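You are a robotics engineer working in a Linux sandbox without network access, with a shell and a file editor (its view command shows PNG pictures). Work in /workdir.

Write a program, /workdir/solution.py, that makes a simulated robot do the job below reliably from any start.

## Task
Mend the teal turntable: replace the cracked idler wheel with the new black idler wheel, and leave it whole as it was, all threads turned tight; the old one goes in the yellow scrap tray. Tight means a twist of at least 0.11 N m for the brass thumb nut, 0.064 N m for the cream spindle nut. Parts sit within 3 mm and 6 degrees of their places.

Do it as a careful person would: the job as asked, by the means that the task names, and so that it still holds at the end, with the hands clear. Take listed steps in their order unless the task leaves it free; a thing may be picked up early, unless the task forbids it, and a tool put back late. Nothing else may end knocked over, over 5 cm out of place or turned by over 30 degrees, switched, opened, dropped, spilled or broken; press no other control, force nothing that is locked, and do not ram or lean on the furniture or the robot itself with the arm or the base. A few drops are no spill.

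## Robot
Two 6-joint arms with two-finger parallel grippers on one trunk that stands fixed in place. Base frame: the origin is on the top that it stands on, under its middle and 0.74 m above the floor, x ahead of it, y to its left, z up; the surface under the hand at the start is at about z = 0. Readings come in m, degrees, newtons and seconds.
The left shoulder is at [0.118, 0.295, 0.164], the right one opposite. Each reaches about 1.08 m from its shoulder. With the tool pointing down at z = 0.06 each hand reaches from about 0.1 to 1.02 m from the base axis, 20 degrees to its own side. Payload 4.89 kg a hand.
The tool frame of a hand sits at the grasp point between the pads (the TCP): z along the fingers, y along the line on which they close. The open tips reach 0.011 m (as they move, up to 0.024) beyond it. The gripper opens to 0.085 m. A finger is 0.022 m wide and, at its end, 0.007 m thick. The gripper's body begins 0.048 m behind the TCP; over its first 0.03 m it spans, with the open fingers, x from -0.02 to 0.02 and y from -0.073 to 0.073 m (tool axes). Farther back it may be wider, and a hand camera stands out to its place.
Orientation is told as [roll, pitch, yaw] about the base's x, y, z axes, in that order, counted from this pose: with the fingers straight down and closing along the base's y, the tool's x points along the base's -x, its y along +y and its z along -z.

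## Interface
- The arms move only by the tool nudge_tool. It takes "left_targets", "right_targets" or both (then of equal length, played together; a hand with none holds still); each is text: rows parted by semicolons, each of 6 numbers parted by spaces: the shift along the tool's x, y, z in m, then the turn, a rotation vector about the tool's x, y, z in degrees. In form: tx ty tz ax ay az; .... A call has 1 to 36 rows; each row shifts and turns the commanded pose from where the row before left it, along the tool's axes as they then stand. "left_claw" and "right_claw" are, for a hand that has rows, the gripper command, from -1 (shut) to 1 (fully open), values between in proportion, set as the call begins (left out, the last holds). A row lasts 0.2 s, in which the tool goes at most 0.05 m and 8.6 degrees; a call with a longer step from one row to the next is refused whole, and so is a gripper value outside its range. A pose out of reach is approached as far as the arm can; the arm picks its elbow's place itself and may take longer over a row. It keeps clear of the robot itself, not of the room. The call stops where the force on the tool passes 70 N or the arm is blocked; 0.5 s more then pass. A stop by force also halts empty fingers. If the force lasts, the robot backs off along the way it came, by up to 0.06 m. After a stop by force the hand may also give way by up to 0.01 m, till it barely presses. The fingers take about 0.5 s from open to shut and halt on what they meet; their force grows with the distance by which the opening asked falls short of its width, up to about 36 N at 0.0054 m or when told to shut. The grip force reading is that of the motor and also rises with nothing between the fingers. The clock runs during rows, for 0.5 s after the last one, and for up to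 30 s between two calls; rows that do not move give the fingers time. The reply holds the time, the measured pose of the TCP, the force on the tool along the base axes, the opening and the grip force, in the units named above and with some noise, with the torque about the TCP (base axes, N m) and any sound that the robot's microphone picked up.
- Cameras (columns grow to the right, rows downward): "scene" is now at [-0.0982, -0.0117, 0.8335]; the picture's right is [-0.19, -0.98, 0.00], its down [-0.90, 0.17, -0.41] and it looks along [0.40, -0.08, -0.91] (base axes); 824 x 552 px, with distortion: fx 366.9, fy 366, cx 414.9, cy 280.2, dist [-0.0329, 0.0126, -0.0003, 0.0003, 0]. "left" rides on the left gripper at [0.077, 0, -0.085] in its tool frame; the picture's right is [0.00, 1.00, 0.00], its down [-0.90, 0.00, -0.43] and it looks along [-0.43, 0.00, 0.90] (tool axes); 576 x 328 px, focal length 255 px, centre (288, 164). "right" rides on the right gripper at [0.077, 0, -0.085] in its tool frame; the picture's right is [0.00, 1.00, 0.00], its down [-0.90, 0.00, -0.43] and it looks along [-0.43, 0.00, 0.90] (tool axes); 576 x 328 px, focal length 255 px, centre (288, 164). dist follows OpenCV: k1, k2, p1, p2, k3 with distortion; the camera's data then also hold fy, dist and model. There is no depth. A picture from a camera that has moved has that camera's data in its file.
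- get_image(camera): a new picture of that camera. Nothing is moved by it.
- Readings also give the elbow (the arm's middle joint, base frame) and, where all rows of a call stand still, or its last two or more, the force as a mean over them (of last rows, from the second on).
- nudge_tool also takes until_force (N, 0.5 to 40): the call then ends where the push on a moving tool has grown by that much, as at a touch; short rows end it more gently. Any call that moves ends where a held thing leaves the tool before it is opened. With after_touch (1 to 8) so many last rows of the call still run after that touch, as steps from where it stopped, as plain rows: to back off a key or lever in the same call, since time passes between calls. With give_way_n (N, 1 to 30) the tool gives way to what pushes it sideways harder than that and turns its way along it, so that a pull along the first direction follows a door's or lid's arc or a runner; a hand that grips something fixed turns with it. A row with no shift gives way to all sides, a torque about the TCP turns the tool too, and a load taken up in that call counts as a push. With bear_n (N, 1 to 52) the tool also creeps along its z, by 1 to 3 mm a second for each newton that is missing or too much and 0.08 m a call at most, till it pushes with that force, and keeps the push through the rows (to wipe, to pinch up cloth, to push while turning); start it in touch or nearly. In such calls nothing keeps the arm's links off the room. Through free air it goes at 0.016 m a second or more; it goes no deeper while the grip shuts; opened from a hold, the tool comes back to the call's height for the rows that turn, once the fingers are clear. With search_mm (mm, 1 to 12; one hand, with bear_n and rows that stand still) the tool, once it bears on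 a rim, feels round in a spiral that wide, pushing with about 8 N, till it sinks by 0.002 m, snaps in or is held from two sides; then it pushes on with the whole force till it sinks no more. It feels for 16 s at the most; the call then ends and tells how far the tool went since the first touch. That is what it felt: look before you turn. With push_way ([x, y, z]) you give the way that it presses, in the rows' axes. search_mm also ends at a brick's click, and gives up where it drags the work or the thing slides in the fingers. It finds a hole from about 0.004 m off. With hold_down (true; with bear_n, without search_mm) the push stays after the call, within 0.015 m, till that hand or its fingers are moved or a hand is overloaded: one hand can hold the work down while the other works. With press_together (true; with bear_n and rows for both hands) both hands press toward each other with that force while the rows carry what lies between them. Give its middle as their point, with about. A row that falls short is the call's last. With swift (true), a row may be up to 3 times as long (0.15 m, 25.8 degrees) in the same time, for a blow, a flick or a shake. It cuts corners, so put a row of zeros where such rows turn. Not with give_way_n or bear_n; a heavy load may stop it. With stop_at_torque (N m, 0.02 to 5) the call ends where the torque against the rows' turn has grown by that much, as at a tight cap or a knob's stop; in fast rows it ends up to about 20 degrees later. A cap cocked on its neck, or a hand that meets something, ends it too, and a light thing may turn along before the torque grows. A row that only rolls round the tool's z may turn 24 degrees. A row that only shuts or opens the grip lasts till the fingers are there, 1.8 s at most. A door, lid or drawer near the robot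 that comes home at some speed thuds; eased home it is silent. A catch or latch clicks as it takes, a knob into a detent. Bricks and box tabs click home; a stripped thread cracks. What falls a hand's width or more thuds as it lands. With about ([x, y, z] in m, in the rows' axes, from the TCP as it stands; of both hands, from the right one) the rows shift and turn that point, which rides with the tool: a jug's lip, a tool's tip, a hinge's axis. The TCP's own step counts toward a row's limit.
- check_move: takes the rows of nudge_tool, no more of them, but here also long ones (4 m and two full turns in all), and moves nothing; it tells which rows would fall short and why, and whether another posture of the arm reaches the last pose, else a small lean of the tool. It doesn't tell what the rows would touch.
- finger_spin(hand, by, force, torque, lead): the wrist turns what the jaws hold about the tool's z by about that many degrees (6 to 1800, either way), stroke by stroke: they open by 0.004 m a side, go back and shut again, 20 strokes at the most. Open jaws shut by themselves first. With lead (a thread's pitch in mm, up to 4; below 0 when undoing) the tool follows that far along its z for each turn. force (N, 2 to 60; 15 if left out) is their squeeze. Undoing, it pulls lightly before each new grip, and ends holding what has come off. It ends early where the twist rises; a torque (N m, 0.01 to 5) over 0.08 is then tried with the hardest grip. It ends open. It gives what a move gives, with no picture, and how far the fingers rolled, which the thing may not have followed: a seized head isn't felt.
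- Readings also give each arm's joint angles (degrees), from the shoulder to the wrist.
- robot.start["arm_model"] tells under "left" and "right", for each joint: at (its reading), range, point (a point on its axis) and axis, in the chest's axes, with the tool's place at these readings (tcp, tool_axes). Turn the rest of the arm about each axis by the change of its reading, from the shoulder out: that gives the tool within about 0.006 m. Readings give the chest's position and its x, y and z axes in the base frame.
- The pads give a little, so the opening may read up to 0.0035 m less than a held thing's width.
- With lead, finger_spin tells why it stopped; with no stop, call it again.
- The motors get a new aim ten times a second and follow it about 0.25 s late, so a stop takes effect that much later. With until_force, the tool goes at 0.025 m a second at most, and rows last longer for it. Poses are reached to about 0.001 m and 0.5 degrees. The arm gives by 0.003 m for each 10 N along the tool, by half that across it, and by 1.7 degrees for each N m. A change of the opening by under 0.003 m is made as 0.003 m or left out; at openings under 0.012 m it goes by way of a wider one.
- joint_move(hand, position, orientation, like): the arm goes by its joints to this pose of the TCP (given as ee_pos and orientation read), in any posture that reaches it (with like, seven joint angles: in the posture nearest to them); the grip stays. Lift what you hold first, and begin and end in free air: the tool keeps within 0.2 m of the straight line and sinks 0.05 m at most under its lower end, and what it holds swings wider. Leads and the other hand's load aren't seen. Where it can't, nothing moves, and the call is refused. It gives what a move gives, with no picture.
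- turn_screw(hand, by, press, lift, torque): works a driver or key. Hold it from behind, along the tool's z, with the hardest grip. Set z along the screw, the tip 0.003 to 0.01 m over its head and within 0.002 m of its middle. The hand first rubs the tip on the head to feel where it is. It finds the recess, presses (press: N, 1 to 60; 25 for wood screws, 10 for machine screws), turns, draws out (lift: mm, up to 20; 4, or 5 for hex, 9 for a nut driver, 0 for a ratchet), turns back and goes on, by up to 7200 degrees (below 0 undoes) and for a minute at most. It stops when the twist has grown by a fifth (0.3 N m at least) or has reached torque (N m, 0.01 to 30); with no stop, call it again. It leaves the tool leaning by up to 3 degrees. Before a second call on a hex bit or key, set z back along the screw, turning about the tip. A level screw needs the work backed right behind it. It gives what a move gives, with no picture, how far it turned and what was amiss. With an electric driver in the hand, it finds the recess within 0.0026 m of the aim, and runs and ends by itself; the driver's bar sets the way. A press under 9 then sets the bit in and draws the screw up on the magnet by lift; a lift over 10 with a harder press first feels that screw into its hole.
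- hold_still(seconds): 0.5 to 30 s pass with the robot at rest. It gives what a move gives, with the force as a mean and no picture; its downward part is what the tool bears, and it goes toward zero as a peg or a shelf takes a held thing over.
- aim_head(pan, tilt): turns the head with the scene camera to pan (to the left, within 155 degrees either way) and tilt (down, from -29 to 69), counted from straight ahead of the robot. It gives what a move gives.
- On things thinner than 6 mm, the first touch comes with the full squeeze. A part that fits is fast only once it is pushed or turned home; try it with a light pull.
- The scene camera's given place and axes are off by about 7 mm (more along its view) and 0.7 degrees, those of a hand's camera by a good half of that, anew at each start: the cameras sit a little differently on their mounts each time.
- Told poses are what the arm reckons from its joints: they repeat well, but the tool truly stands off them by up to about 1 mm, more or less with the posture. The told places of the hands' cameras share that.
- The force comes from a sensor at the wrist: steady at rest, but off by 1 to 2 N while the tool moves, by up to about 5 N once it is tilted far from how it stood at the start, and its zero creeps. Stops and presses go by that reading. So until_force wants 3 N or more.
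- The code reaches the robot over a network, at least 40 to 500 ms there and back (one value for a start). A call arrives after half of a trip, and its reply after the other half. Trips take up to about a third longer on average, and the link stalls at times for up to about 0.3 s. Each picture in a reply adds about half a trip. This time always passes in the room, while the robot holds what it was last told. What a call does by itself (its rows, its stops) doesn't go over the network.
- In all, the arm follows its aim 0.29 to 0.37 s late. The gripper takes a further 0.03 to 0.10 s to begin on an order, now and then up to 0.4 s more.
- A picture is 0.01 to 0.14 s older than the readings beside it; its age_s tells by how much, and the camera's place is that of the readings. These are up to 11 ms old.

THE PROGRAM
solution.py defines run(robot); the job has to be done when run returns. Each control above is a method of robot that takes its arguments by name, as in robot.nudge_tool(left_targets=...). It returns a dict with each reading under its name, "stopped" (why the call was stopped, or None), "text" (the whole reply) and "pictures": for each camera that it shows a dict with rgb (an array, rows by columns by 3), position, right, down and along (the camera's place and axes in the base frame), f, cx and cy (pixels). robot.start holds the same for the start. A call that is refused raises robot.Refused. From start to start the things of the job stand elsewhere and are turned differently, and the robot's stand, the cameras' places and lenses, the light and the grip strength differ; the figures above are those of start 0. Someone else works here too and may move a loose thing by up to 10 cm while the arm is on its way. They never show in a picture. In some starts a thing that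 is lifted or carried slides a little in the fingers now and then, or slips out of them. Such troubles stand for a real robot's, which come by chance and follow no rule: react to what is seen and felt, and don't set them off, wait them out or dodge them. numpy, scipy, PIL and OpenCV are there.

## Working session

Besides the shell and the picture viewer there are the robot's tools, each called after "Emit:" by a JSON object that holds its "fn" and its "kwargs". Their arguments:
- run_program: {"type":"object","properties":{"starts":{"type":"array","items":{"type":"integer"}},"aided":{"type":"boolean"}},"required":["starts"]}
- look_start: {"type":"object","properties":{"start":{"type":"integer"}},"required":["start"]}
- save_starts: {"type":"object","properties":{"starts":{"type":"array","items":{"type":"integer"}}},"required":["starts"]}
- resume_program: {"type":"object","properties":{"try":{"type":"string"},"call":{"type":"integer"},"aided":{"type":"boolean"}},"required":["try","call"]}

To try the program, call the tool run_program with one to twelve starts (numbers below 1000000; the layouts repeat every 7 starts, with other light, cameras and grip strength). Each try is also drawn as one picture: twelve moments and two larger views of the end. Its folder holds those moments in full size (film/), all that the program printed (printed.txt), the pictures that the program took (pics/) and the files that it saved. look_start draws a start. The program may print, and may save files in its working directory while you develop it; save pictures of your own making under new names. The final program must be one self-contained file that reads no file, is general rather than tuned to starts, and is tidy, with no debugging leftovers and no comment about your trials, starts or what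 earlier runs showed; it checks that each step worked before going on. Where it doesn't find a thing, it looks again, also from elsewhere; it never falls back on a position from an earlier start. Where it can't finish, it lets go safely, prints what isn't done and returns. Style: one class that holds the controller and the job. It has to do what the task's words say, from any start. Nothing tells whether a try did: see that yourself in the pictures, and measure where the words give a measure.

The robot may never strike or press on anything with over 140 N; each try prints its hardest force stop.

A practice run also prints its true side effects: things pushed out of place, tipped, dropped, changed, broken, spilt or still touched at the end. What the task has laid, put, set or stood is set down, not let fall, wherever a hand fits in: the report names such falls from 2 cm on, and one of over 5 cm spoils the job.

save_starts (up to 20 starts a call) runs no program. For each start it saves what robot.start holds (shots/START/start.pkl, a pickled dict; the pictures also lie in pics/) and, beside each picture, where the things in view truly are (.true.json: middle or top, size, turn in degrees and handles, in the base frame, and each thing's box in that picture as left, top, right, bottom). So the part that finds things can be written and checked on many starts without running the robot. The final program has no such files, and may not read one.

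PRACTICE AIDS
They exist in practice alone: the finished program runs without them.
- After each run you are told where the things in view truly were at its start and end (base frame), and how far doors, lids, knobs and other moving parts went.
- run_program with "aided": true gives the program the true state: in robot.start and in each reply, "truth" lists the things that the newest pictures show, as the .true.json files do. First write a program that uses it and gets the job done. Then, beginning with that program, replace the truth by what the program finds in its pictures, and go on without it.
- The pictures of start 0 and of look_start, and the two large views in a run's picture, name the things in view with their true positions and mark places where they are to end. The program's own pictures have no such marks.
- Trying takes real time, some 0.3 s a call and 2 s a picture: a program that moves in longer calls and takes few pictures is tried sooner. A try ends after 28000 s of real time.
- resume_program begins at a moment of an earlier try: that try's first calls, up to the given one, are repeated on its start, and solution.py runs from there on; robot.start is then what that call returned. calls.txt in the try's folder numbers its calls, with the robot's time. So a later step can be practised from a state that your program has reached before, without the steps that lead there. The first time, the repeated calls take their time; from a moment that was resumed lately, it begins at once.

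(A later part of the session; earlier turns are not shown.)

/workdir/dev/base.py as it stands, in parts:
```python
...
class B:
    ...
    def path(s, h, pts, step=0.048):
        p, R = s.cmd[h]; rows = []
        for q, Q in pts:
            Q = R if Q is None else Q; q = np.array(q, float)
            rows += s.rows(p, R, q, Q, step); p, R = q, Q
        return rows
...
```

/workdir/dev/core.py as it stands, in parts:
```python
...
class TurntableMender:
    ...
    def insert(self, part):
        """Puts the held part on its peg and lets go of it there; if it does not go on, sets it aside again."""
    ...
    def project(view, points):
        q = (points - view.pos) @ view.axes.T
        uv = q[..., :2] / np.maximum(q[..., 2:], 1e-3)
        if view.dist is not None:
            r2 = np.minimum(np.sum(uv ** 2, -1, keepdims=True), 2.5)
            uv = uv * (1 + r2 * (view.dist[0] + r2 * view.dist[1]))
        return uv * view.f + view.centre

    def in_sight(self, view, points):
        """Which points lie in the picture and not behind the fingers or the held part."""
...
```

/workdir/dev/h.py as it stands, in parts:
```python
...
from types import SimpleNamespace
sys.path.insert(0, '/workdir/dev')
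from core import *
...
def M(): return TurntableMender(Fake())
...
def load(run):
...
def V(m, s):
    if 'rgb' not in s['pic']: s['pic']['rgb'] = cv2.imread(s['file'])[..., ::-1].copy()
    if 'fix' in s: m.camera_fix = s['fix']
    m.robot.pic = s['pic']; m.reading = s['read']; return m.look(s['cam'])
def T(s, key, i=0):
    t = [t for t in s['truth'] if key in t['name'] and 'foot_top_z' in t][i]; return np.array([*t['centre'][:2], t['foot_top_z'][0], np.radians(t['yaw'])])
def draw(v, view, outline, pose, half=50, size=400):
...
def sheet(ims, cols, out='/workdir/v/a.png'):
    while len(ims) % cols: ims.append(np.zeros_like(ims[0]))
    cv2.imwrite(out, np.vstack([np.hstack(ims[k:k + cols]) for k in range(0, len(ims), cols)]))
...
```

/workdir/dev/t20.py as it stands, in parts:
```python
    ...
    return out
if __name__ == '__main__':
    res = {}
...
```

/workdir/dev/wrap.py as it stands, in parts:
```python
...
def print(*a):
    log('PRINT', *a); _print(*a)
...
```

Emit:
{"fn": "run_program", "kwargs": {"starts": [56,57,58,59,60,61,62,63,64,65,66,67], "aided": true}}

```text
start 56: the program ran to its end; ended at 249 s after 128 calls; force stops 0; side effects: none; picture: runs/021_start56/film.png
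truly, at the start (base frame, m): teal turntable middle [0.209, 0.067, 0.062], turned -97.0 degrees; black idler wheel middle [0.037, -0.232, 0.024], turned -101.0 degrees; turntable platter middle [0.213, 0.105, 0.081], turned -97.0 degrees; red centre ring middle [0.213, 0.105, 0.101], turned -97.0 degrees; cream spindle nut middle [0.213, 0.105, 0.119], turned -97.0 degrees; yellow scrap tray top [0.23, -0.192, 0.004], turned -113.0 degrees; turntable leaflet middle [0.457, 0.027, 0.133], turned -88.0 degrees; orange flannel middle [0.596, 0.442, 0.007], its own corners [[0.685, 0.589, 0.001], [0.535, 0.593, 0.001], [0.523, 0.293, 0.001], [0.622, 0.293, 0.021]], 40% lying open
truly, at the end (base frame, m): teal turntable middle [0.209, 0.067, 0.062], turned -97.0 degrees; black idler wheel middle [0.037, -0.232, 0.024], turned -101.0 degrees; blue keeper bar middle [0.147, 0.113, 0.072], turned -97.0 degrees; turntable platter middle [0.286, 0.268, 0.054], turned -96.0 degrees; brass thumb nut middle [0.151, 0.145, 0.08], turned -97.0 degrees; brass thumb nut middle [0.143, 0.081, 0.08], turned -97.0 degrees; cracked idler wheel middle [0.147, 0.113, 0.06], turned -97.0 degrees; yellow scrap tray top [0.23, -0.192, 0.004], turned -113.0 degrees; spare part board middle [0.037, -0.232, 0.013], turned -101.0 degrees; yellow scrap tray middle [0.23, -0.192, 0.013], turned -113.0 degrees
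Trying again: the platter slipped out of the fingers.
Stopped: the platter was not found. Not done: take off the platter; take off the first brass thumb nut; take off the second brass thumb nut; take off the blue keeper bar; put the cracked wheel in the scrap tray; fit the new wheel; fit the blue keeper bar; screw on the first brass thumb nut; screw on the second brass thumb nut; fit the platter; fit the red centre ring; screw on the cream spindle nut.

start 57: the program ran to its end; ended at 1318 s after 728 calls; force stops 0; side effects: none; picture: runs/021_start57/film.png
truly, at the start (base frame, m): teal turntable middle [0.194, 0.004, 0.062], turned -91.0 degrees; black idler wheel middle [0.082, -0.247, 0.024], turned -84.0 degrees; turntable platter middle [0.195, 0.042, 0.081], turned -91.0 degrees; red centre ring middle [0.195, 0.042, 0.101], turned -91.0 degrees; cream spindle nut middle [0.195, 0.042, 0.119], turned -91.0 degrees; yellow scrap tray top [0.238, -0.29, 0.004], turned -93.0 degrees; turntable leaflet middle [0.434, 0.023, 0.133], turned -93.0 degrees; red bead middle [0.51, -0.4, 0.014], turned -8.0 degrees
truly, at the end (base frame, m): teal turntable middle [0.194, 0.004, 0.062], turned -92.0 degrees; black idler wheel middle [0.129, 0.044, 0.06], turned -41.0 degrees; blue keeper bar middle [0.129, 0.044, 0.072], turned -92.0 degrees; brass thumb nut middle [0.196, 0.042, 0.115], turned 43.0 degrees; brass thumb nut middle [0.128, 0.012, 0.08], turned 164.0 degrees; cracked idler wheel middle [0.239, -0.29, 0.012], turned -134.0 degrees; yellow scrap tray top [0.238, -0.29, 0.004], turned -93.0 degrees; spare part board middle [0.082, -0.247, 0.013], turned -84.0 degrees; yellow scrap tray middle [0.238, -0.29, 0.013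], turned -93.0 degrees
Trying again: the brass thumb nut slipped out of the fingers.
Trying again: the brass thumb nut slipped out of the fingers.
Trying again: the blue keeper bar slipped out of the fingers.
Trying again: the blue keeper bar slipped out of the fingers.
Trying again: the brass thumb nut slipped out of the fingers.
Trying again: the brass thumb nut slipped out of the fingers.
Trying again: the hand did not get to its place.
Stopped: the brass thumb nut was not found. Not done: screw on the second brass thumb nut; fit the platter; fit the red centre ring; screw on the cream spindle nut.

start 58: the program ran to its end; ended at 251 s after 125 calls; force stops 0; side effects: none; picture: runs/021_start58/film.png
truly, at the start (base frame, m): teal turntable middle [0.2, 0.015, 0.062], turned -94.0 degrees; black idler wheel middle [0.074, -0.262, 0.024], turned -102.0 degrees; turntable platter middle [0.203, 0.052, 0.081], turned -94.0 degrees; red centre ring middle [0.203, 0.052, 0.101], turned -94.0 degrees; cream spindle nut middle [0.203, 0.052, 0.119], turned -94.0 degrees; yellow scrap tray top [0.245, -0.25, 0.004], turned -121.0 degrees; red bead middle [0.51, -0.4, 0.014], turned -8.0 degrees; orange flannel middle [0.596, 0.442, 0.007], its own corners [[0.685, 0.589, 0.001], [0.535, 0.593, 0.001], [0.523, 0.293, 0.001], [0.622, 0.293, 0.021]], 40% lying open; turntable leaflet middle [0.447, 0.028, 0.133], turned -87.0 degrees; yellow scrap tray middle [0.245, -0.25, 0.013], turned -121.0 degrees
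truly, at the end (base frame, m): teal turntable middle [0.201, 0.015, 0.062], turned -94.0 degrees; black idler wheel middle [0.074, -0.262, 0.024], turned -102.0 degrees; blue keeper bar middle [0.136, 0.057, 0.072], turned -94.0 degrees; turntable platter middle [0.259, 0.2, 0.056], turned -95.0 degrees; brass thumb nut middle [0.139, 0.089, 0.08], turned -94.0 degrees; brass thumb nut middle [0.134, 0.025, 0.08], turned -94.0 degrees; cracked idler wheel middle [0.136, 0.057, 0.06], turned -94.0 degrees; yellow scrap tray top [0.245, -0.25, 0.004], turned -121.0 degrees; spare part board middle [0.074, -0.262, 0.013], turned -102.0 degrees; yellow scrap tray middle [0.245, -0.25, 0.013], turned -121.0 degrees
Trying again: the platter slipped out of the fingers.
Stopped: the platter was not found. Not done: take off the platter; take off the first brass thumb nut; take off the second brass thumb nut; take off the blue keeper bar; put the cracked wheel in the scrap tray; fit the new wheel; fit the blue keeper bar; screw on the first brass thumb nut; screw on the second brass thumb nut; fit the platter; fit the red centre ring; screw on the cream spindle nut.

start 59: the program ran to its end; ended at 1380 s after 682 calls; force stops 0; side effects: none; picture: runs/021_start59/film.png
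truly, at the start (base frame, m): teal turntable middle [0.184, 0.075, 0.062], turned -94.0 degrees; black idler wheel middle [0.064, -0.219, 0.024], turned -93.0 degrees; turntable platter middle [0.187, 0.113, 0.081], turned -94.0 degrees; red centre ring middle [0.187, 0.113, 0.101], turned -94.0 degrees; cream spindle nut middle [0.187, 0.113, 0.119], turned -94.0 degrees; yellow scrap tray top [0.256, -0.213, 0.004], turned -98.0 degrees; turntable leaflet middle [0.451, 0.059, 0.133], turned -83.0 degrees; orange flannel middle [0.596, 0.442, 0.007], its own corners [[0.685, 0.589, 0.001], [0.535, 0.593, 0.001], [0.523, 0.293, 0.001], [0.622, 0.293, 0.021]], 40% lying open
truly, at the end (base frame, m): teal turntable middle [0.183, 0.076, 0.062], turned -94.0 degrees; turntable platter middle [0.186, 0.114, 0.081], turned -94.0 degrees; red centre ring middle [0.186, 0.114, 0.101], turned -99.0 degrees; cream spindle nut middle [0.186, 0.114, 0.119], turned -158.0 degrees; cracked idler wheel middle [0.256, -0.214, 0.012], turned -136.0 degrees; yellow scrap tray top [0.256, -0.213, 0.004], turned -98.0 degrees; turntable leaflet middle [0.451, 0.059, 0.133], turned -83.0 degrees; yellow scrap tray middle [0.256, -0.213, 0.013], turned -98.0 degrees
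Trying again: the brass thumb nut slipped out of the fingers.
Trying again: the brass thumb nut slipped out of the fingers.
Trying again: the blue keeper bar slipped out of the fingers.
Trying again: the blue keeper bar slipped out of the fingers.
Trying again: the brass thumb nut slipped out of the fingers.
Trying again: the brass thumb nut slipped out of the fingers.
The turntable is mended.

start 60: the program ran to its end; ended at 280 s after 125 calls; force stops 0; side effects: none; picture: runs/021_start60/film.png
truly, at the start (base frame, m): teal turntable middle [0.196, 0.037, 0.062], turned -96.0 degrees; black idler wheel middle [0.029, -0.266, 0.024], turned -70.0 degrees; turntable platter middle [0.2, 0.075, 0.081], turned -96.0 degrees; red centre ring middle [0.2, 0.075, 0.101], turned -96.0 degrees; cream spindle nut middle [0.2, 0.075, 0.119], turned -96.0 degrees; yellow scrap tray top [0.255, -0.22, 0.004], turned -88.0 degrees; orange flannel middle [0.596, 0.442, 0.007], its own corners [[0.685, 0.589, 0.001], [0.535, 0.593, 0.001], [0.523, 0.293, 0.001], [0.622, 0.293, 0.021]], 40% lying open; turntable leaflet middle [0.444, 0.014, 0.133], turned -90.0 degrees; red bead middle [0.51, -0.4, 0.014], turned -8.0 degrees
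truly, at the end (base frame, m): teal turntable middle [0.196, 0.037, 0.062], turned -96.0 degrees; black idler wheel middle [0.029, -0.266, 0.024], turned -70.0 degrees; blue keeper bar middle [0.133, 0.081, 0.072], turned -96.0 degrees; turntable platter middle [0.271, 0.247, 0.053], turned -88.0 degrees; brass thumb nut middle [0.136, 0.113, 0.08], turned -96.0 degrees; brass thumb nut middle [0.13, 0.049, 0.08], turned -96.0 degrees; cracked idler wheel middle [0.133, 0.081, 0.06], turned -96.0 degrees; yellow scrap tray top [0.255, -0.22, 0.004], turned -88.0 degrees; spare part board middle [0.029, -0.266, 0.013], turned -70.0 degrees; yellow scrap tray middle [0.255, -0.22, 0.013], turned -88.0 degrees
Trying again: the platter slipped out of the fingers.
Stopped: the platter was not found. Not done: take off the platter; take off the first brass thumb nut; take off the second brass thumb nut; take off the blue keeper bar; put the cracked wheel in the scrap tray; fit the new wheel; fit the blue keeper bar; screw on the first brass thumb nut; screw on the second brass thumb nut; fit the platter; fit the red centre ring; screw on the cream spindle nut.

start 61: the program ran to its end; ended at 284 s after 135 calls; force stops 0; side effects: none; picture: runs/021_start61/film.png
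truly, at the start (base frame, m): teal turntable middle [0.199, 0.056, 0.062], turned -93.0 degrees; black idler wheel middle [0.038, -0.204, 0.024], turned -89.0 degrees; turntable platter middle [0.201, 0.094, 0.081], turned -93.0 degrees; red centre ring middle [0.201, 0.094, 0.101], turned -93.0 degrees; cream spindle nut middle [0.201, 0.094, 0.119], turned -93.0 degrees; yellow scrap tray top [0.256, -0.282, 0.004], turned -106.0 degrees; turntable leaflet middle [0.45, 0.005, 0.133], turned -91.0 degrees; orange flannel middle [0.596, 0.442, 0.007], its own corners [[0.685, 0.589, 0.001], [0.535, 0.593, 0.001], [0.523, 0.293, 0.001], [0.622, 0.293, 0.021]], 40% lying open; red bead middle [0.51, -0.4, 0.014], turned -8.0 degrees; yellow scrap tray middle [0.256, -0.282, 0.013], turned -106.0 degrees
truly, at the end (base frame, m): teal turntable middle [0.199, 0.056, 0.062], turned -93.0 degrees; black idler wheel middle [0.038, -0.204, 0.024], turned -89.0 degrees; blue keeper bar middle [0.134, 0.098, 0.072], turned -93.0 degrees; turntable platter middle [0.267, 0.231, 0.056], turned -97.0 degrees; brass thumb nut middle [0.136, 0.13, 0.08], turned -93.0 degrees; brass thumb nut middle [0.132, 0.066, 0.08], turned -93.0 degrees; cracked idler wheel middle [0.134, 0.098, 0.06], turned -93.0 degrees; yellow scrap tray top [0.256, -0.282, 0.004], turned -106.0 degrees; spare part board middle [0.038, -0.204, 0.013], turned -89.0 degrees; yellow scrap tray middle [0.256, -0.282, 0.013], turned -106.0 degrees
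Trying again: the platter slipped out of the fingers.
Stopped: the platter was not found. Not done: take off the platter; take off the first brass thumb nut; take off the second brass thumb nut; take off the blue keeper bar; put the cracked wheel in the scrap tray; fit the new wheel; fit the blue keeper bar; screw on the first brass thumb nut; screw on the second brass thumb nut; fit the platter; fit the red centre ring; screw on the cream spindle nut.

start 62: the program ran to its end; ended at 1078 s after 374 calls; force stops 0; side effects: none; picture: runs/021_start62/film.png
truly, at the start (base frame, m): teal turntable middle [0.203, 0.062, 0.062], turned -95.0 degrees; black idler wheel middle [0.067, -0.214, 0.024], turned -94.0 degrees; turntable platter middle [0.206, 0.1, 0.081], turned -95.0 degrees; red centre ring middle [0.206, 0.1, 0.101], turned -95.0 degrees; cream spindle nut middle [0.206, 0.1, 0.119], turned -95.0 degrees; yellow scrap tray top [0.25, -0.288, 0.004], turned -78.0 degrees; orange flannel middle [0.596, 0.442, 0.007], its own corners [[0.685, 0.589, 0.001], [0.535, 0.593, 0.001], [0.523, 0.293, 0.001], [0.622, 0.293, 0.021]], 40% lying open; turntable leaflet middle [0.454, 0.035, 0.133], turned -95.0 degrees; red bead middle [0.51, -0.4, 0.014], turned -8.0 degrees
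truly, at the end (base frame, m): teal turntable middle [0.203, 0.063, 0.062], turned -95.0 degrees; black idler wheel middle [0.067, -0.214, 0.024], turned -94.0 degrees; blue keeper bar middle [0.225, 0.096, 0.054], turned -75.0 degrees; brass thumb nut middle [0.275, 0.064, 0.052], turned -180.0 degrees; brass thumb nut middle [0.266, 0.024, 0.052], turned 94.0 degrees; cracked idler wheel middle [0.139, 0.106, 0.06], turned -95.0 degrees; yellow scrap tray top [0.25, -0.288, 0.004], turned -78.0 degrees; spare part board middle [0.067, -0.214, 0.013], turned -94.0 degrees; yellow scrap tray middle [0.25, -0.288, 0.013], turned -78.0 degrees
Trying again: the brass thumb nut slipped out of the fingers.
Trying again: the brass thumb nut slipped out of the fingers.
Trying again: the blue keeper bar slipped out of the fingers.
Trying again: the fingers touched something before they were round the blue keeper bar.
Stopped: the blue keeper bar was not found. Not done: take off the blue keeper bar; put the cracked wheel in the scrap tray; fit the new wheel; fit the blue keeper bar; screw on the first brass thumb nut; screw on the second brass thumb nut; fit the platter; fit the red centre ring; screw on the cream spindle nut.

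start 63: the program ran to its end; ended at 262 s after 125 calls; force stops 0; side effects: none; picture: runs/021_start63/film.png
truly, at the start (base frame, m): teal turntable middle [0.209, 0.067, 0.062], turned -97.0 degrees; black idler wheel middle [0.037, -0.232, 0.024], turned -101.0 degrees; turntable platter middle [0.213, 0.105, 0.081], turned -97.0 degrees; red centre ring middle [0.213, 0.105, 0.101], turned -97.0 degrees; cream spindle nut middle [0.213, 0.105, 0.119], turned -97.0 degrees; yellow scrap tray top [0.23, -0.192, 0.004], turned -113.0 degrees; turntable leaflet middle [0.457, 0.027, 0.133], turned -88.0 degrees; orange flannel middle [0.596, 0.442, 0.007], its own corners [[0.685, 0.589, 0.001], [0.535, 0.593, 0.001], [0.523, 0.293, 0.001], [0.622, 0.293, 0.021]], 40% lying open; red bead middle [0.51, -0.4, 0.014], turned -8.0 degrees
truly, at the end (base frame, m): teal turntable middle [0.209, 0.067, 0.062], turned -97.0 degrees; black idler wheel middle [0.037, -0.232, 0.024], turned -101.0 degrees; blue keeper bar middle [0.147, 0.113, 0.072], turned -97.0 degrees; turntable platter middle [0.287, 0.27, 0.054], turned -94.0 degrees; brass thumb nut middle [0.15, 0.145, 0.08], turned -97.0 degrees; brass thumb nut middle [0.143, 0.081, 0.08], turned -97.0 degrees; cracked idler wheel middle [0.147, 0.113, 0.06], turned -97.0 degrees; yellow scrap tray top [0.23, -0.192, 0.004], turned -113.0 degrees; spare part board middle [0.037, -0.232, 0.013], turned -101.0 degrees; yellow scrap tray middle [0.23, -0.192, 0.013], turned -113.0 degrees
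Trying again: the platter slipped out of the fingers.
Stopped: the platter was not found. Not done: take off the platter; take off the first brass thumb nut; take off the second brass thumb nut; take off the blue keeper bar; put the cracked wheel in the scrap tray; fit the new wheel; fit the blue keeper bar; screw on the first brass thumb nut; screw on the second brass thumb nut; fit the platter; fit the red centre ring; screw on the cream spindle nut.

start 64: the program ran to its end; ended at 1479 s after 728 calls; force stops 0; side effects: none; picture: runs/021_start64/film.png
truly, at the start (base frame, m): teal turntable middle [0.194, 0.004, 0.062], turned -91.0 degrees; black idler wheel middle [0.082, -0.247, 0.024], turned -84.0 degrees; turntable platter middle [0.195, 0.042, 0.081], turned -91.0 degrees; red centre ring middle [0.195, 0.042, 0.101], turned -91.0 degrees; cream spindle nut middle [0.195, 0.042, 0.119], turned -91.0 degrees; yellow scrap tray top [0.238, -0.29, 0.004], turned -93.0 degrees; red bead middle [0.51, -0.4, 0.014], turned -8.0 degrees; turntable leaflet middle [0.434, 0.023, 0.133], turned -93.0 degrees; yellow scrap tray middle [0.238, -0.29, 0.013], turned -93.0 degrees
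truly, at the end (base frame, m): teal turntable middle [0.194, 0.004, 0.062], turned -92.0 degrees; turntable platter middle [0.195, 0.043, 0.081], turned -91.0 degrees; red centre ring middle [0.195, 0.042, 0.101], turned -92.0 degrees; cream spindle nut middle [0.195, 0.042, 0.119], turned -148.0 degrees; cracked idler wheel middle [0.239, -0.289, 0.012], turned -136.0 degrees; yellow scrap tray top [0.238, -0.29, 0.004], turned -93.0 degrees; turntable leaflet middle [0.434, 0.023, 0.133], turned -93.0 degrees; spare part board middle [0.082, -0.247, 0.013], turned -84.0 degrees; yellow scrap tray middle [0.238, -0.29, 0.013], turned -93.0 degrees
Trying again: the brass thumb nut slipped out of the fingers.
Trying again: the brass thumb nut slipped out of the fingers.
Trying again: the blue keeper bar slipped out of the fingers.
Trying again: the blue keeper bar slipped out of the fingers.
Trying again: the brass thumb nut slipped out of the fingers.
Trying again: the brass thumb nut slipped out of the fingers.
The turntable is mended.

start 65: the program ran to its end; ended at 1358 s after 704 calls; force stops 0; side effects: none; picture: runs/021_start65/film.png
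truly, at the start (base frame, m): teal turntable middle [0.2, 0.015, 0.062], turned -94.0 degrees; black idler wheel middle [0.074, -0.262, 0.024], turned -102.0 degrees; turntable platter middle [0.203, 0.052, 0.081], turned -94.0 degrees; red centre ring middle [0.203, 0.052, 0.101], turned -94.0 degrees; cream spindle nut middle [0.203, 0.052, 0.119], turned -94.0 degrees; yellow scrap tray top [0.245, -0.25, 0.004], turned -121.0 degrees; turntable leaflet middle [0.447, 0.028, 0.133], turned -87.0 degrees; red bead middle [0.51, -0.4, 0.014], turned -8.0 degrees; orange flannel middle [0.596, 0.442, 0.007], its own corners [[0.685, 0.589, 0.001], [0.535, 0.593, 0.001], [0.523, 0.293, 0.001], [0.622, 0.293, 0.021]], 40% lying open; yellow scrap tray middle [0.245, -0.25, 0.013], turned -121.0 degrees
truly, at the end (base frame, m): teal turntable middle [0.2, 0.015, 0.062], turned -94.0 degrees; turntable platter middle [0.202, 0.053, 0.081], turned -94.0 degrees; red centre ring middle [0.202, 0.052, 0.101], turned -93.0 degrees; cream spindle nut middle [0.202, 0.053, 0.119], turned -149.0 degrees; cracked idler wheel middle [0.245, -0.25, 0.012], turned -135.0 degrees; yellow scrap tray top [0.245, -0.25, 0.004], turned -121.0 degrees; turntable leaflet middle [0.447, 0.028, 0.133], turned -87.0 degrees; yellow scrap tray middle [0.245, -0.25, 0.013], turned -121.0 degrees
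Trying again: the brass thumb nut slipped out of the fingers.
Trying again: the brass thumb nut slipped out of the fingers.
Trying again: the blue keeper bar slipped out of the fingers.
Trying again: the blue keeper bar slipped out of the fingers.
Trying again: the brass thumb nut slipped out of the fingers.
Trying again: the brass thumb nut slipped out of the fingers.
The turntable is mended.

start 66: the program ran to its end; ended at 1198 s after 621 calls; force stops 0; side effects: none; picture: runs/021_start66/film.png
truly, at the start (base frame, m): teal turntable middle [0.184, 0.075, 0.062], turned -94.0 degrees; black idler wheel middle [0.064, -0.219, 0.024], turned -93.0 degrees; turntable platter middle [0.187, 0.113, 0.081], turned -94.0 degrees; red centre ring middle [0.187, 0.113, 0.101], turned -94.0 degrees; cream spindle nut middle [0.187, 0.113, 0.119], turned -94.0 degrees; yellow scrap tray top [0.256, -0.213, 0.004], turned -98.0 degrees; turntable leaflet middle [0.451, 0.059, 0.133], turned -83.0 degrees; orange flannel middle [0.596, 0.442, 0.007], its own corners [[0.685, 0.589, 0.001], [0.535, 0.593, 0.001], [0.523, 0.293, 0.001], [0.622, 0.293, 0.021]], 40% lying open; red bead middle [0.51, -0.4, 0.014], turned -8.0 degrees; yellow scrap tray middle [0.256, -0.213, 0.013], turned -98.0 degrees
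truly, at the end (base frame, m): teal turntable middle [0.184, 0.081, 0.062], turned -95.0 degrees; black idler wheel middle [0.121, 0.125, 0.06], turned 27.0 degrees; blue keeper bar middle [0.262, 0.144, 0.049], turned -96.0 degrees; turntable platter middle [0.346, 0.534, 0.029], turned -90.0 degrees; red centre ring middle [0.444, 0.44, 0.008], turned -90.0 degrees; brass thumb nut middle [0.256, 0.081, 0.052], turned -66.0 degrees; brass thumb nut middle [0.246, 0.041, 0.052], turned 25.0 degrees; cream spindle nut middle [0.364, 0.4, 0.009], turned -156.0 degrees; cracked idler wheel middle [0.256, -0.213, 0.012], turned -135.0 degrees; yellow scrap tray top [0.256, -0.213, 0.004], turned -98.0 degrees; turntable leaflet middle [0.451, 0.059, 0.133], turned -83.0 degrees
Trying again: the brass thumb nut slipped out of the fingers.
Trying again: the brass thumb nut slipped out of the fingers.
Trying again: the blue keeper bar slipped out of the fingers.
Trying again: the blue keeper bar slipped out of the fingers.
Trying again: the blue keeper bar did not come to rest in its place.
Trying again: the blue keeper bar did not come to rest in its place.
Trying again: the blue keeper bar did not come to rest in its place.
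Trying again: the blue keeper bar did not come to rest in its place.
Trying again: the blue keeper bar did not come to rest in its place.
Trying again: the blue keeper bar did not come to rest in its place.
Trying again: the blue keeper bar did not come to rest in its place.
Stopped: the blue keeper bar would not go on. Not done: fit the blue keeper bar; screw on the first brass thumb nut; screw on the second brass thumb nut; fit the platter; fit the red centre ring; screw on the cream spindle nut.
While letting go, the blue keeper bar did not come to rest in its place.

start 67: the program ran to its end; ended at 1227 s after 631 calls; force stops 0; side effects: none; picture: runs/021_start67/film.png
truly, at the start (base frame, m): teal turntable middle [0.196, 0.037, 0.062], turned -96.0 degrees; black idler wheel middle [0.029, -0.266, 0.024], turned -70.0 degrees; turntable platter middle [0.2, 0.075, 0.081], turned -96.0 degrees; red centre ring middle [0.2, 0.075, 0.101], turned -96.0 degrees; cream spindle nut middle [0.2, 0.075, 0.119], turned -96.0 degrees; yellow scrap tray top [0.255, -0.22, 0.004], turned -88.0 degrees; orange flannel middle [0.596, 0.442, 0.007], its own corners [[0.685, 0.589, 0.001], [0.535, 0.593, 0.001], [0.523, 0.293, 0.001], [0.622, 0.293, 0.021]], 40% lying open; red bead middle [0.51, -0.4, 0.014], turned -8.0 degrees; turntable leaflet middle [0.444, 0.014, 0.133], turned -90.0 degrees
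truly, at the end (base frame, m): teal turntable middle [0.195, 0.04, 0.062], turned -96.0 degrees; black idler wheel middle [0.132, 0.085, 0.06], turned 8.0 degrees; blue keeper bar middle [0.135, 0.073, 0.079], turned -93.0 degrees; brass thumb nut middle [0.266, 0.038, 0.052], turned 71.0 degrees; brass thumb nut middle [0.257, 0.001, 0.052], turned 179.0 degrees; cracked idler wheel middle [0.254, -0.219, 0.012], turned -135.0 degrees; yellow scrap tray top [0.255, -0.22, 0.004], turned -88.0 degrees; turntable leaflet middle [0.444, 0.014, 0.133], turned -90.0 degrees; yellow scrap tray middle [0.255, -0.22, 0.013], turned -88.0 degrees
Trying again: the brass thumb nut slipped out of the fingers.
Trying again: the brass thumb nut slipped out of the fingers.
Trying again: the blue keeper bar slipped out of the fingers.
Trying again: the blue keeper bar slipped out of the fingers.
Trying again: the blue keeper bar did not come to rest in its place.
Trying again: the blue keeper bar did not come to rest in its place.
Trying again: the blue keeper bar did not come to rest in its place.
Trying again: the blue keeper bar did not come to rest in its place.
Trying again: the blue keeper bar did not come to rest in its place.
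Trying again: the blue keeper bar did not come to rest in its place.
Trying again: the blue keeper bar is held fast.
Stopped: the blue keeper bar would not go on. Not done: fit the blue keeper bar; screw on the first brass thumb nut; screw on the second brass thumb nut; fit the platter; fit the red centre ring; screw on the cream spindle nut.
```

```bash
cd /workdir; for s in 56 57 58 59 60 61 62 63 64 65 66 67; do echo "== $s"; awk '/PRINT DROP/{d=$0; f=1; next} f&&/LOCATED|Stopped/{print d " -> " $0; f=0}' runs/021_start$s/log.txt | sed 's/PRINT DROP //; s/ *LOCATED [a-z ]*//; s/Not done.*//' | cut -c1-190; done
```

```text
== 56
platter [286.1 259.4 145.9] -> PRINT Stopped: the platter was not found. 
== 57
brass thumb nut [128.3 10.8 135.7] ->[127.8 10.9 80.0] fitted off seat [-0.1 0.2 5.5] [([0.129, 0.075], [0.074, 0.086], 0), ([0.128, 0.011], [0.08, 0.092], 0)]
brass thumb nut [128.6 75.6 136.3] ->[129.3 74.9 80.0] fitted off seat [-0.3 -0.1 5.5] [([0.129, 0.075], [0.08, 0.092], 0), ([0.26, -0.033], [0.046, 0.058], 0)]
blue keeper bar [233.9 74.2 137.1] ->[234.2 74.6 46.0]   [([0.234, 0.075], [0.046, 0.052], 0)]
blue keeper bar [269.2 83.4 135.7] ->[263.7 91.6 46.0]   [([0.269, 0.084], [0.046, 0.052], 0)]
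brass thumb nut [260.3 -34.1 136.1] ->[260.6 -33.7 46.0]   [([0.266, 0.006], [0.046, 0.058], 0), ([0.26, -0.033], [0.046, 0.058], 0)]
brass thumb nut [198.0 40.4 136.1] -> PRINT Stopped: the brass thumb nut was not found. 
== 58
platter [255.2 175.9 147.4] -> PRINT Stopped: the platter was not found. 
== 59
brass thumb nut [117.2 86.3 135.3] ->[117.7 86.2 80.0] fitted off seat [0.2 0.0 5.5] [([0.122, 0.15], [0.074, 0.086], 0), ([0.118, 0.086], [0.08, 0.092], 0)]
brass thumb nut [121.3 150.3 134.8] ->[121.6 150.0 80.0] fitted off seat [-0.1 0.6 5.5] [([0.122, 0.15], [0.08, 0.092], 0), ([0.248, 0.039], [0.046, 0.058], 0)]
blue keeper bar [119.4 118.8 137.5] ->[119.2 118.8 68.5] fitted off seat [-0.4 0.5 0.0] [([0.119, 0.118], [0.069, 0.075], 0)]
blue keeper bar [260.2 154.3 136.4] ->[256.7 153.2 46.0]   [([0.257, 0.153], [0.046, 0.052], 0)]
brass thumb nut [247.2 39.2 136.4] ->[247.0 39.2 46.0]   [([0.256, 0.077], [0.046, 0.058], 0), ([0.247, 0.039], [0.046, 0.058], 0)]
brass thumb nut [256.0 77.0 135.6] ->[255.6 77.3 46.0]   [([0.256, 0.077], [0.046, 0.058], 0), ([0.117, 0.087], [0.074, 0.086], 0)]
== 60
platter [279.8 246.8 148.2] -> PRINT Stopped: the platter was not found. 
== 61
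platter [261.1 211.5 148.0] -> PRINT Stopped: the platter was not found. 
== 62
brass thumb nut [136.6 74.4 134.9] ->[136.5 74.2 80.0] fitted off seat [-0.2 -0.1 5.5] [([0.142, 0.138], [0.074, 0.086], 0), ([0.137, 0.074], [0.08, 0.092], 0)]
brass thumb nut [141.8 137.8 136.4] ->[141.7 138.0 80.0] fitted off seat [-0.1 0.2 5.5] [([0.142, 0.138], [0.08, 0.092], 0), ([0.266, 0.024], [0.046, 0.058], 0)]
== 63
platter [285.5 256.9 146.6] -> PRINT Stopped: the platter was not found. 
== 64
brass thumb nut [128.0 11.9 134.3] ->[127.7 11.5 80.0] fitted off seat [-0.3 -0.5 5.5] [([0.129, 0.075], [0.074, 0.086], 0), ([0.127, 0.011], [0.08, 0.092], 0)]
brass thumb nut [129.2 75.3 136.4] ->[129.4 75.7 80.0] fitted off seat [-0.1 0.1 5.5] [([0.129, 0.076], [0.08, 0.092], 0), ([0.26, -0.031], [0.046, 0.058], 0)]
blue keeper bar [233.8 74.5 137.9] ->[234.2 74.9 46.0]   [([0.234, 0.075], [0.046, 0.052], 0)]
blue keeper bar [269.0 86.9 137.0] ->[269.3 86.5 46.0]   [([0.269, 0.086], [0.046, 0.052], 0)]
brass thumb nut [260.6 -30.0 136.2] ->[260.7 -30.0 46.0]   [([0.266, 0.008], [0.046, 0.058], 0), ([0.26, -0.03], [0.046, 0.058], 0)]
brass thumb nut [266.7 9.2 136.2] ->[266.5 9.1 46.0]   [([0.266, 0.009], [0.046, 0.058], 0), ([0.127, 0.012], [0.074, 0.086], 0)]
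== 65
brass thumb nut [133.8 25.1 136.9] ->[133.8 25.2 81.3] fitted off seat [-0.3 0.6 6.8] [([0.139, 0.089], [0.074, 0.086], 0), ([0.134, 0.026], [0.08, 0.092], 0)]
brass thumb nut [138.6 89.4 135.6] ->[138.8 88.7 80.0] fitted off seat [0.0 -0.1 5.5] [([0.139, 0.09], [0.08, 0.092], 0), ([0.262, -0.025], [0.046, 0.058], 0)]
blue keeper bar [243.7 82.6 136.0] ->[248.7 83.1 46.0]   [([0.248, 0.084], [0.046, 0.052], 0)]
blue keeper bar [278.1 90.2 97.6] ->[277.7 90.7 46.0]   [([0.277, 0.091], [0.046, 0.052], 0)]
brass thumb nut [262.1 -25.5 135.7] ->[262.0 -25.7 46.0]   [([0.271, 0.014], [0.046, 0.058], 0), ([0.262, -0.025], [0.046, 0.058], 0)]
brass thumb nut [238.7 32.8 136.0] ->[238.8 32.4 46.0]   [([0.239, 0.033], [0.046, 0.058], 0), ([0.134, 0.026], [0.074, 0.086], 0)]
== 66
brass thumb nut [118.3 85.4 135.9] ->[118.3 86.0 80.0] fitted off seat [-0.2 0.0 5.5] [([0.122, 0.15], [0.074, 0.086], 0), ([0.118, 0.086], [0.08, 0.092], 0)]
brass thumb nut [122.5 150.2 134.2] ->[122.7 150.5 80.0] fitted off seat [-0.3 0.6 5.5] [([0.122, 0.15], [0.08, 0.092], 0), ([0.248, 0.037], [0.046, 0.058], 0)]
blue keeper bar [262.5 152.7 136.2] ->[262.7 152.4 46.0]   [([0.262, 0.152], [0.046, 0.052], 0)]
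blue keeper bar [263.1 152.4 136.7] ->[257.4 161.1 46.0]   [([0.263, 0.152], [0.046, 0.052], 0)]
== 67
brass thumb nut [129.2 50.5 135.5] ->[129.9 50.2 80.0] fitted off seat [-0.0 -0.1 5.5] [([0.136, 0.113], [0.074, 0.086], 0), ([0.13, 0.05], [0.08, 0.092], 0)]
brass thumb nut [135.6 114.0 135.4] ->[135.9 113.9 80.0] fitted off seat [-0.0 -0.2 5.5] [([0.136, 0.113], [0.08, 0.092], 0), ([0.258, -0.001], [0.046, 0.058], 0)]
blue keeper bar [203.8 99.0 137.3] ->[239.3 105.1 46.0]   [([0.24, 0.104], [0.046, 0.052], 0)]
blue keeper bar [274.6 114.8 135.7] ->[268.3 123.1 46.0]   [([0.275, 0.114], [0.046, 0.052], 0)]
```

```bash
cd /workdir; cat > dev/crops.py <<'E'
import sys; sys.path.insert(0,'/workdir/dev')
from h import *
def crops(cases,cols=4,back=16):
    m=M(); ims=[]
    for run,key,half in cases:
        S=load(run); best=[]
        for i,s in list(enumerate(S))[-back:]:
            t=[t for t in s['truth'] if key in t['name'] and 'foot_top_z' in t]
            if t and s['cam']=='left' and not s['held']:
                t=max(t,key=lambda t:t['centre'][2]); c=np.array(t['centre']); v=V(m,s); uv=m.project(v,c)
                if m.in_sight(v,c[None])[0] and 40<uv[1]<290: best.append((np.linalg.norm(v.pos-c),i,c,t))
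        best.sort(key=lambda b:b[0]); print(run,{k:v for k,v in best[0][3].items() if k not in('box','size')},[b[1] for b in best])
        for d,i,c,t in (best[0],best[min(2,len(best)-1)]):
            v=V(m,S[i]); uv=m.project(v,c)
            im=cv2.resize(cv2.getRectSubPix(np.clip(v.rgb[...,::-1],0,255).astype(np.uint8),(half*2,half*2),tuple(map(float,uv))),(400,400),interpolation=cv2.INTER_CUBIC)
            im=cv2.rotate(im,cv2.ROTATE_180); cv2.putText(im,'%s/%d'%(run[-2:],i),(5,20),0,.7,(255,255,255),2); ims.append(im)
    sheet(ims,cols)
if __name__=='__main__':
    crops([('021_start56','platter',170),('021_start58','platter',170),('021_start61','platter',170),('021_start57','brass',70),('021_start62','bar',80),('021_start67','bar',80)])
E
python3 dev/crops.py
```

```text
021_start56 {'name': 'turntable platter', 'centre': [0.286, 0.268, 0.054], 'yaw': -96.0, 'tilt': 16, 'foot_top_z': [-0.003, 0.111]} [25, 26, 29, 28, 30, 27]
021_start58 {'name': 'turntable platter', 'centre': [0.203, 0.053, 0.081], 'yaw': -94.0, 'tilt': 0, 'foot_top_z': [0.052, 0.109]} [18, 19, 26, 25]
021_start61 {'name': 'turntable platter', 'centre': [0.267, 0.231, 0.056], 'yaw': -97.0, 'tilt': 18, 'foot_top_z': [-0.006, 0.118]} [29, 30, 26, 25]Traceback (most recent call last):
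  File "/workdir/dev/crops.py", line 19, in <module>
    crops([('021_start56','platter',170),('021_start58','platter',170),('021_start61','platter',170),('021_start57','brass',70),('021_start62','bar',80),('021_start67','bar',80)])
    ~~~~~^^^^^^^^^^^^^^^^^^^^^^^^^^^^^^^^^^^^^^^^^^^^^^^^^^^^^^^^^^^^^^^^^^^^^^^^^^^^^^^^^^^^^^^^^^^^^^^^^^^^^^^^^^^^^^^^^^^^^^^^^^^^^^^^^^^^^^^^^^^^^^^^^^^^^^^^^^^^^^^^^^^^^^^^^^
  File "/workdir/dev/crops.py", line 12, in crops
    best.sort(key=lambda b:b[0]); print(run,{k:v for k,v in best[0][3].items() if k not in('box','size')},[b[1] for b in best])
                                                            ~~~~^^^
IndexError: list index out of range
```

View /workdir/v/a.png

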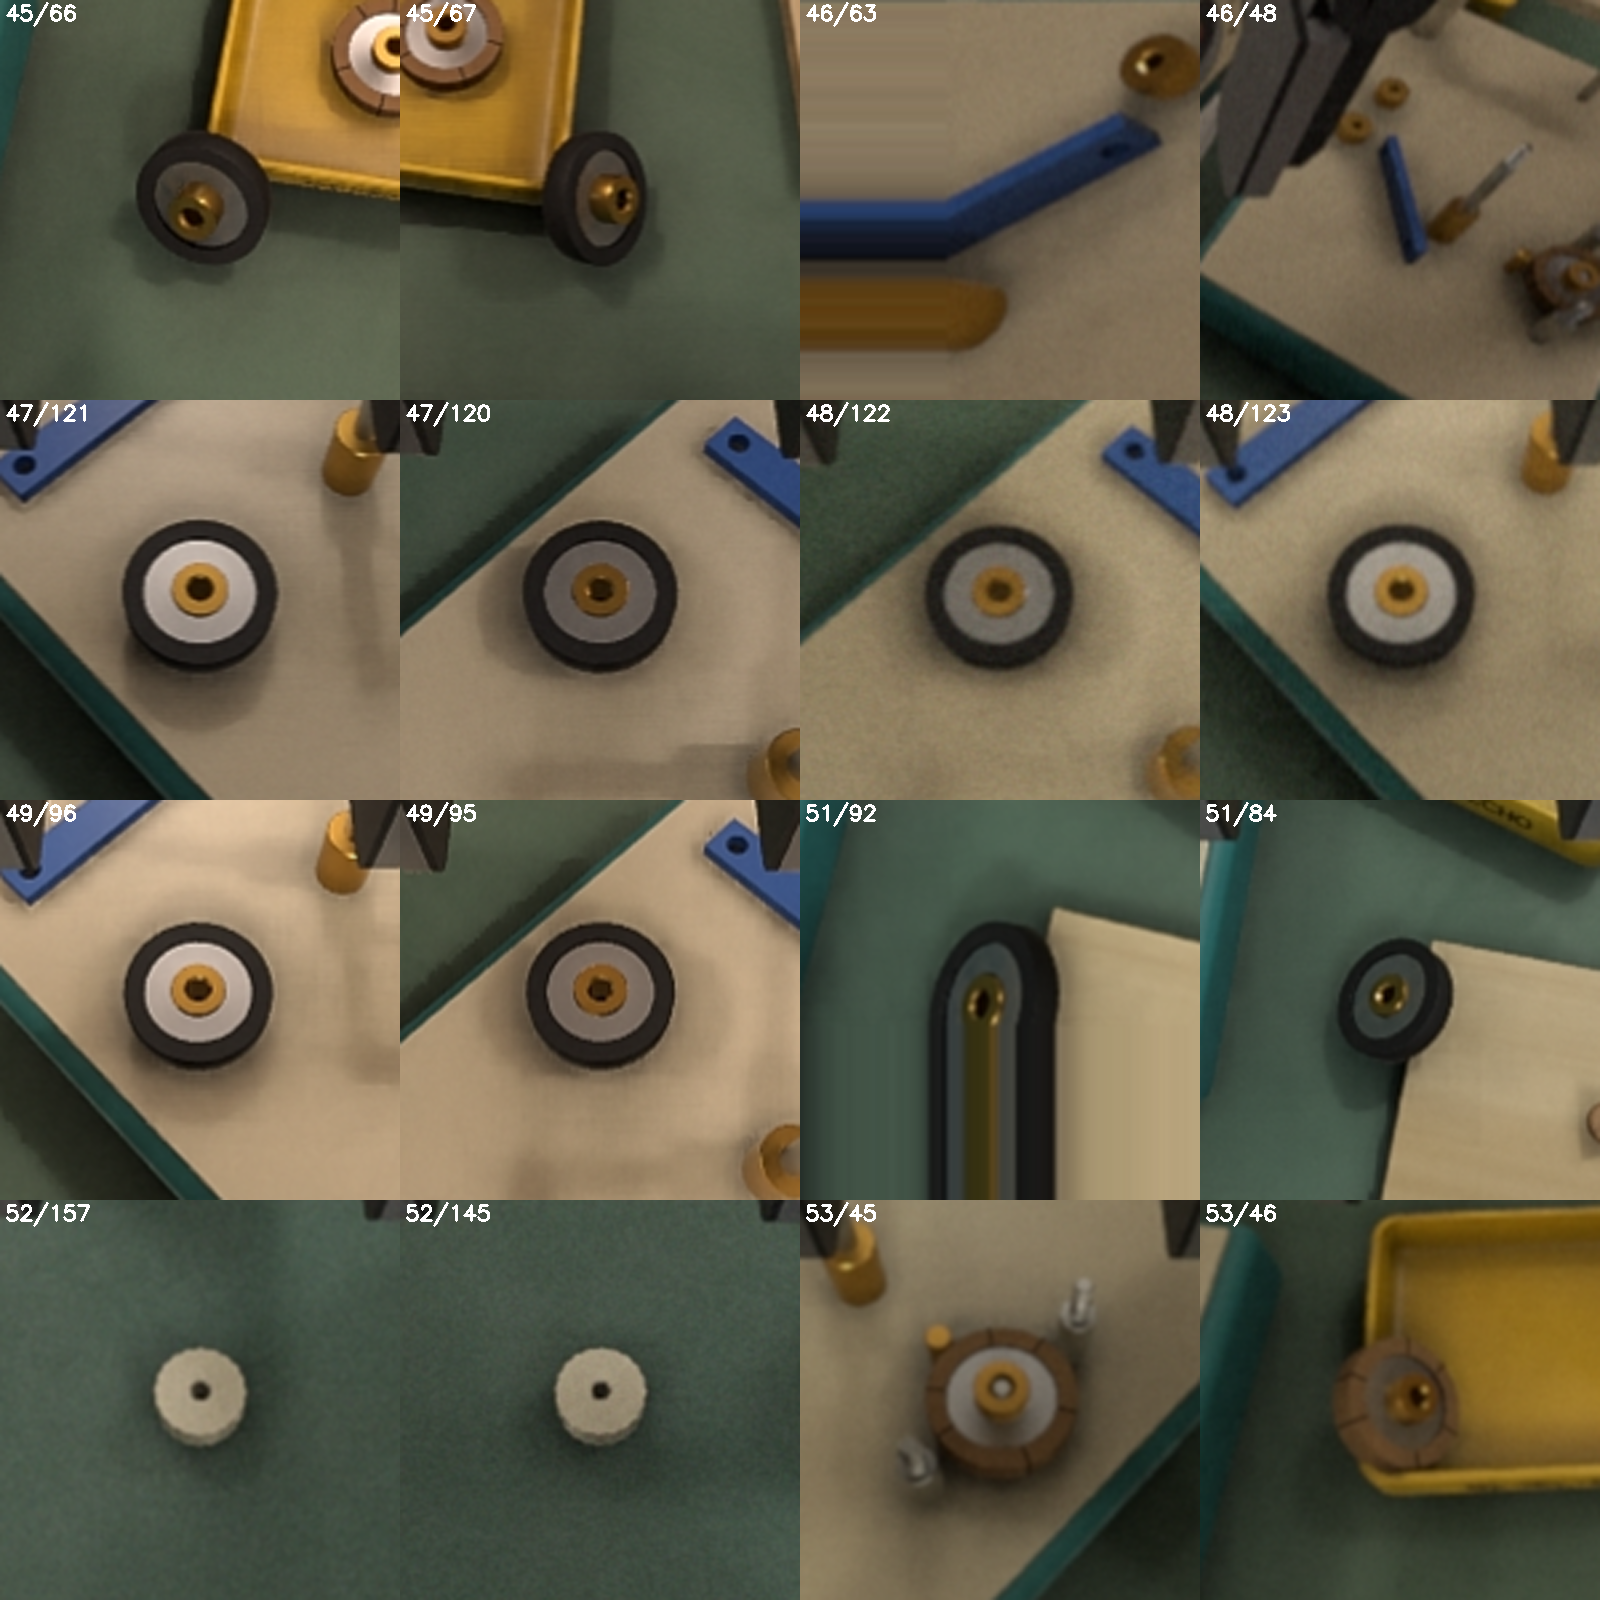

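```bash
cd /workdir; awk '/=== ON blue/{f=1} f' runs/021_start66/log.txt | sed -n 12,62p | cut -c1-170
```

```text
334 t663 approach<straddle<take [262.7 152.3 79.4] -0.3 0.5 -95.8 j-66 F -0.1 -0.1 0.6 T 0.0 o27.6 0
335 t665 straddle<take<put_on [262.6 152.5 70.8] -0.3 0.5 -95.8 j-66 F 0.4 0.0 -0.4 T 0.01 o27.6 0
336 t666 grip<take<put_on [262.7 152.5 70.9] -0.3 0.5 -95.8 j-66 F 0.4 0.4 0.3 T 0.0 o15.9 37
337 t668 lift<lift<take [262.5 152.4 82.9] -0.3 0.5 -95.8 j-66 F 0.2 0.0 -0.9 T -0.01 o15.9 37
338 t669 rise<lift<lift [262.1 152.6 161.8] -0.3 0.5 -95.8 j-66 F 0.8 -0.4 -0.6 T -0.01 o15.9 37
339 t670 travel<two_views<locate_seat [263.1 152.4 161.6] 0.0 0.3 -56.1 j-27 F 0.4 -0.2 0.3 T -0.01 o15.9 37
PRINT DROP blue keeper bar [263.1 152.4 136.7]
340 t672 travel<two_views<locate_seat [120.7 118.7 162.2] -0.1 -0.3 -4.5 j48 F 0.6 -0.4 0.3 T 0.0 o20.1 0 heard: thud
PRINT Trying again: the blue keeper bar slipped out of the fingers.
341 t674 rise<recover<put_on [120.9 118.7 162.2] -0.2 -0.3 -4.5 j48 F 0.8 -0.4 0.2 T 0.0 o20.1 0
342 t676 travel<locate<locate [120.9 118.6 162.1] 0.0 0.2 -94.2 j-41 F 0.3 -0.5 -0.4 T 0.0 o57.9 0
343  pic 71 locate<locate<put_on
     spot blue keeper bar 0.012 []
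     spot blue keeper bar 0.1377 ['[251.1 157.4 60.5]', '[258.3 160.5 44.4]', '[260.7 144.3 60.8]']
344 t683 travel<two_views<locate [250.7 156.9 161.3] 0.1 0.2 37.0 j67 F 0.6 -0.4 -0.3 T -0.01 o57.9 0
345  pic 72 two_views<locate<locate
346 t686 travel<two_views<locate [251.6 157.8 161.9] -0.1 -0.1 -53.2 j-24 F 0.3 0.1 -0.6 T 0.0 o57.9 0
347  pic 73 two_views<locate<locate
     fit measure<locate<locate [257.3 161.1 46.3] moved [6.3 3.7 -14.2] [-53.1] q0.77 
     fit measure<locate<locate [257.4 161.1 46.0] moved [0.1 0.0 0.0] [-53.1] q0.77 
     LOCATED blue keeper bar [257.4 161.1 46.0]   [([0.263, 0.152], [0.046, 0.052], 0)]
348 t687 travel<straddle<take [257.5 161.4 162.0] -0.1 -0.1 -53.2 j-25 F -0.3 -0.3 -0.3 T -0.01 o27.9 0
349 t691 approach<straddle<take [257.1 161.4 83.4] -0.1 -0.1 -53.2 j-25 F 0.3 0.3 0.7 T 0.01 o27.9 0
350 t692 approach<straddle<take [257.6 161.1 79.5] 0.2 0.2 -52.8 j-24 F 0.0 -0.2 0.3 T 0.01 o27.9 0
351 t694 straddle<take<put_on [257.4 161.4 71.4] 0.2 0.2 -52.8 j-24 F 0.1 -0.1 -0.1 T 0.0 o27.9 0
352 t695 grip<take<put_on [257.4 161.4 71.5] 0.2 0.2 -52.8 j-24 F -0.0 -0.3 0.3 T -0.01 o15.9 37
353 t697 lift<lift<take [257.5 161.3 82.5] 0.2 0.2 -52.8 j-24 F 1.0 0.2 -1.0 T -0.02 o15.9 37
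354 t698 rise<lift<lift [257.5 160.6 162.7] 0.2 0.2 -52.8 j-24 F -0.5 -0.3 -1.5 T -0.01 o15.9 37
355 t700 travel<two_views<locate_seat [120.2 118.6 162.1] -0.1 0.1 -4.3 j48 F -0.4 0.3 -1.0 T -0.02 o15.9 37
356  pic 74 two_views<locate_seat<lower_home
357 t702 travel<two_views<locate_seat [120.3 118.4 161.8] -0.1 0.0 -93.8 j-41 F 0.9 -0.5 -0.2 T -0.01 o15.9 36
358  pic 75 two_views<locate_seat<lower_home
     fit locate_seat<lower_home<insert [187.4 113.8 -0.4] moved [0.4 0.0 -0.7] [-94.1] q0.90 
359  pic 76 check_hold<lower_home<insert
     fit check_hold<lower_home<insert [120.6 118.1 135.8] moved [0.4 0.0 -0.5] [-93.8] q0.69 
360 t706 approach<lower_home<insert [120.7 118.2 118.7] -0.1 0.0 -93.8 j-41 F 0.6 0.3 0.4 T -0.01 o15.9 37
361 t707 approach<lower_home<insert [120.8 119.3 114.4] 0.2 -0.1 -94.2 j-41 F -0.4 0.1 -0.2 T 0.0 o15.9 37
362 t708 approach<lower_home<insert [120.7 119.2 114.9] 0.2 -0.1 -94.2 j-41 F 0.1 0.2 -0.5 T -0.02 o15.9 37
363 t710 lower_home<insert<put_on [120.8 119.0 109.4] 0.2 -0.1 -94.2 j-41 F 0.6 -0.9 0.4 T 0.0 o15.9 37 stopped in row 7 (left hand): the force on the tool changed by as 
364  pic 77 check_hold<lower_home<insert
     fit check_hold<lower_home<insert [121.7 118.5 92.5] moved [0.8 -0.2 8.6] [-94.2] q0.52 
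365 t728 lower_home<insert<put_on [118.2 114.4 108.2] 0.4 -1.2 -95.3 j-42 F -0.5 0.1 7.4 T 0.07 o15.9 37 the left tool went since the first touch: [-0.0027, -0.0046, -0.0
366 t730 lift<lift<insert [116.6 115.9 116.8] 0.0 -0.7 -94.9 j-42 F -0.5 0.2 -0.9 T -0.02 o15.9 37
367 t731 rise<lift<lift [116.2 116.2 162.3] 0.0 -0.7 -94.9 j-42 F 0.3 0.1 -0.6 T -0.01 o15.9 37
368 t733 travel<two_views<locate_seat [121.0 118.0 162.2] 0.0 -0.2 -4.5 j48 F 0.3 -0.5 -0.7 T -0.01 o15.9 37
369  pic 78 two_views<locate_seat<lower_home
370 t735 travel<two_views<locate_seat [121.1 119.2 162.1] 0.0 -0.2 -93.7 j-41 F 0.1 -0.2 -0.6 T -0.01 o15.9 37
371  pic 79 two_views<locate_seat<lower_home
     fit locate_seat<lower_home<insert [187.3 113.7 -0.3] moved [-0.1 -0.0 0.1] [-94.1] q0.90 
372  pic 80 check_hold<lower_home<insert
     fit check_hold<lower_home<insert [120.4 118.8 146.7] moved [-0.8 0.0 1.5] [-93.7] q0.54 
```

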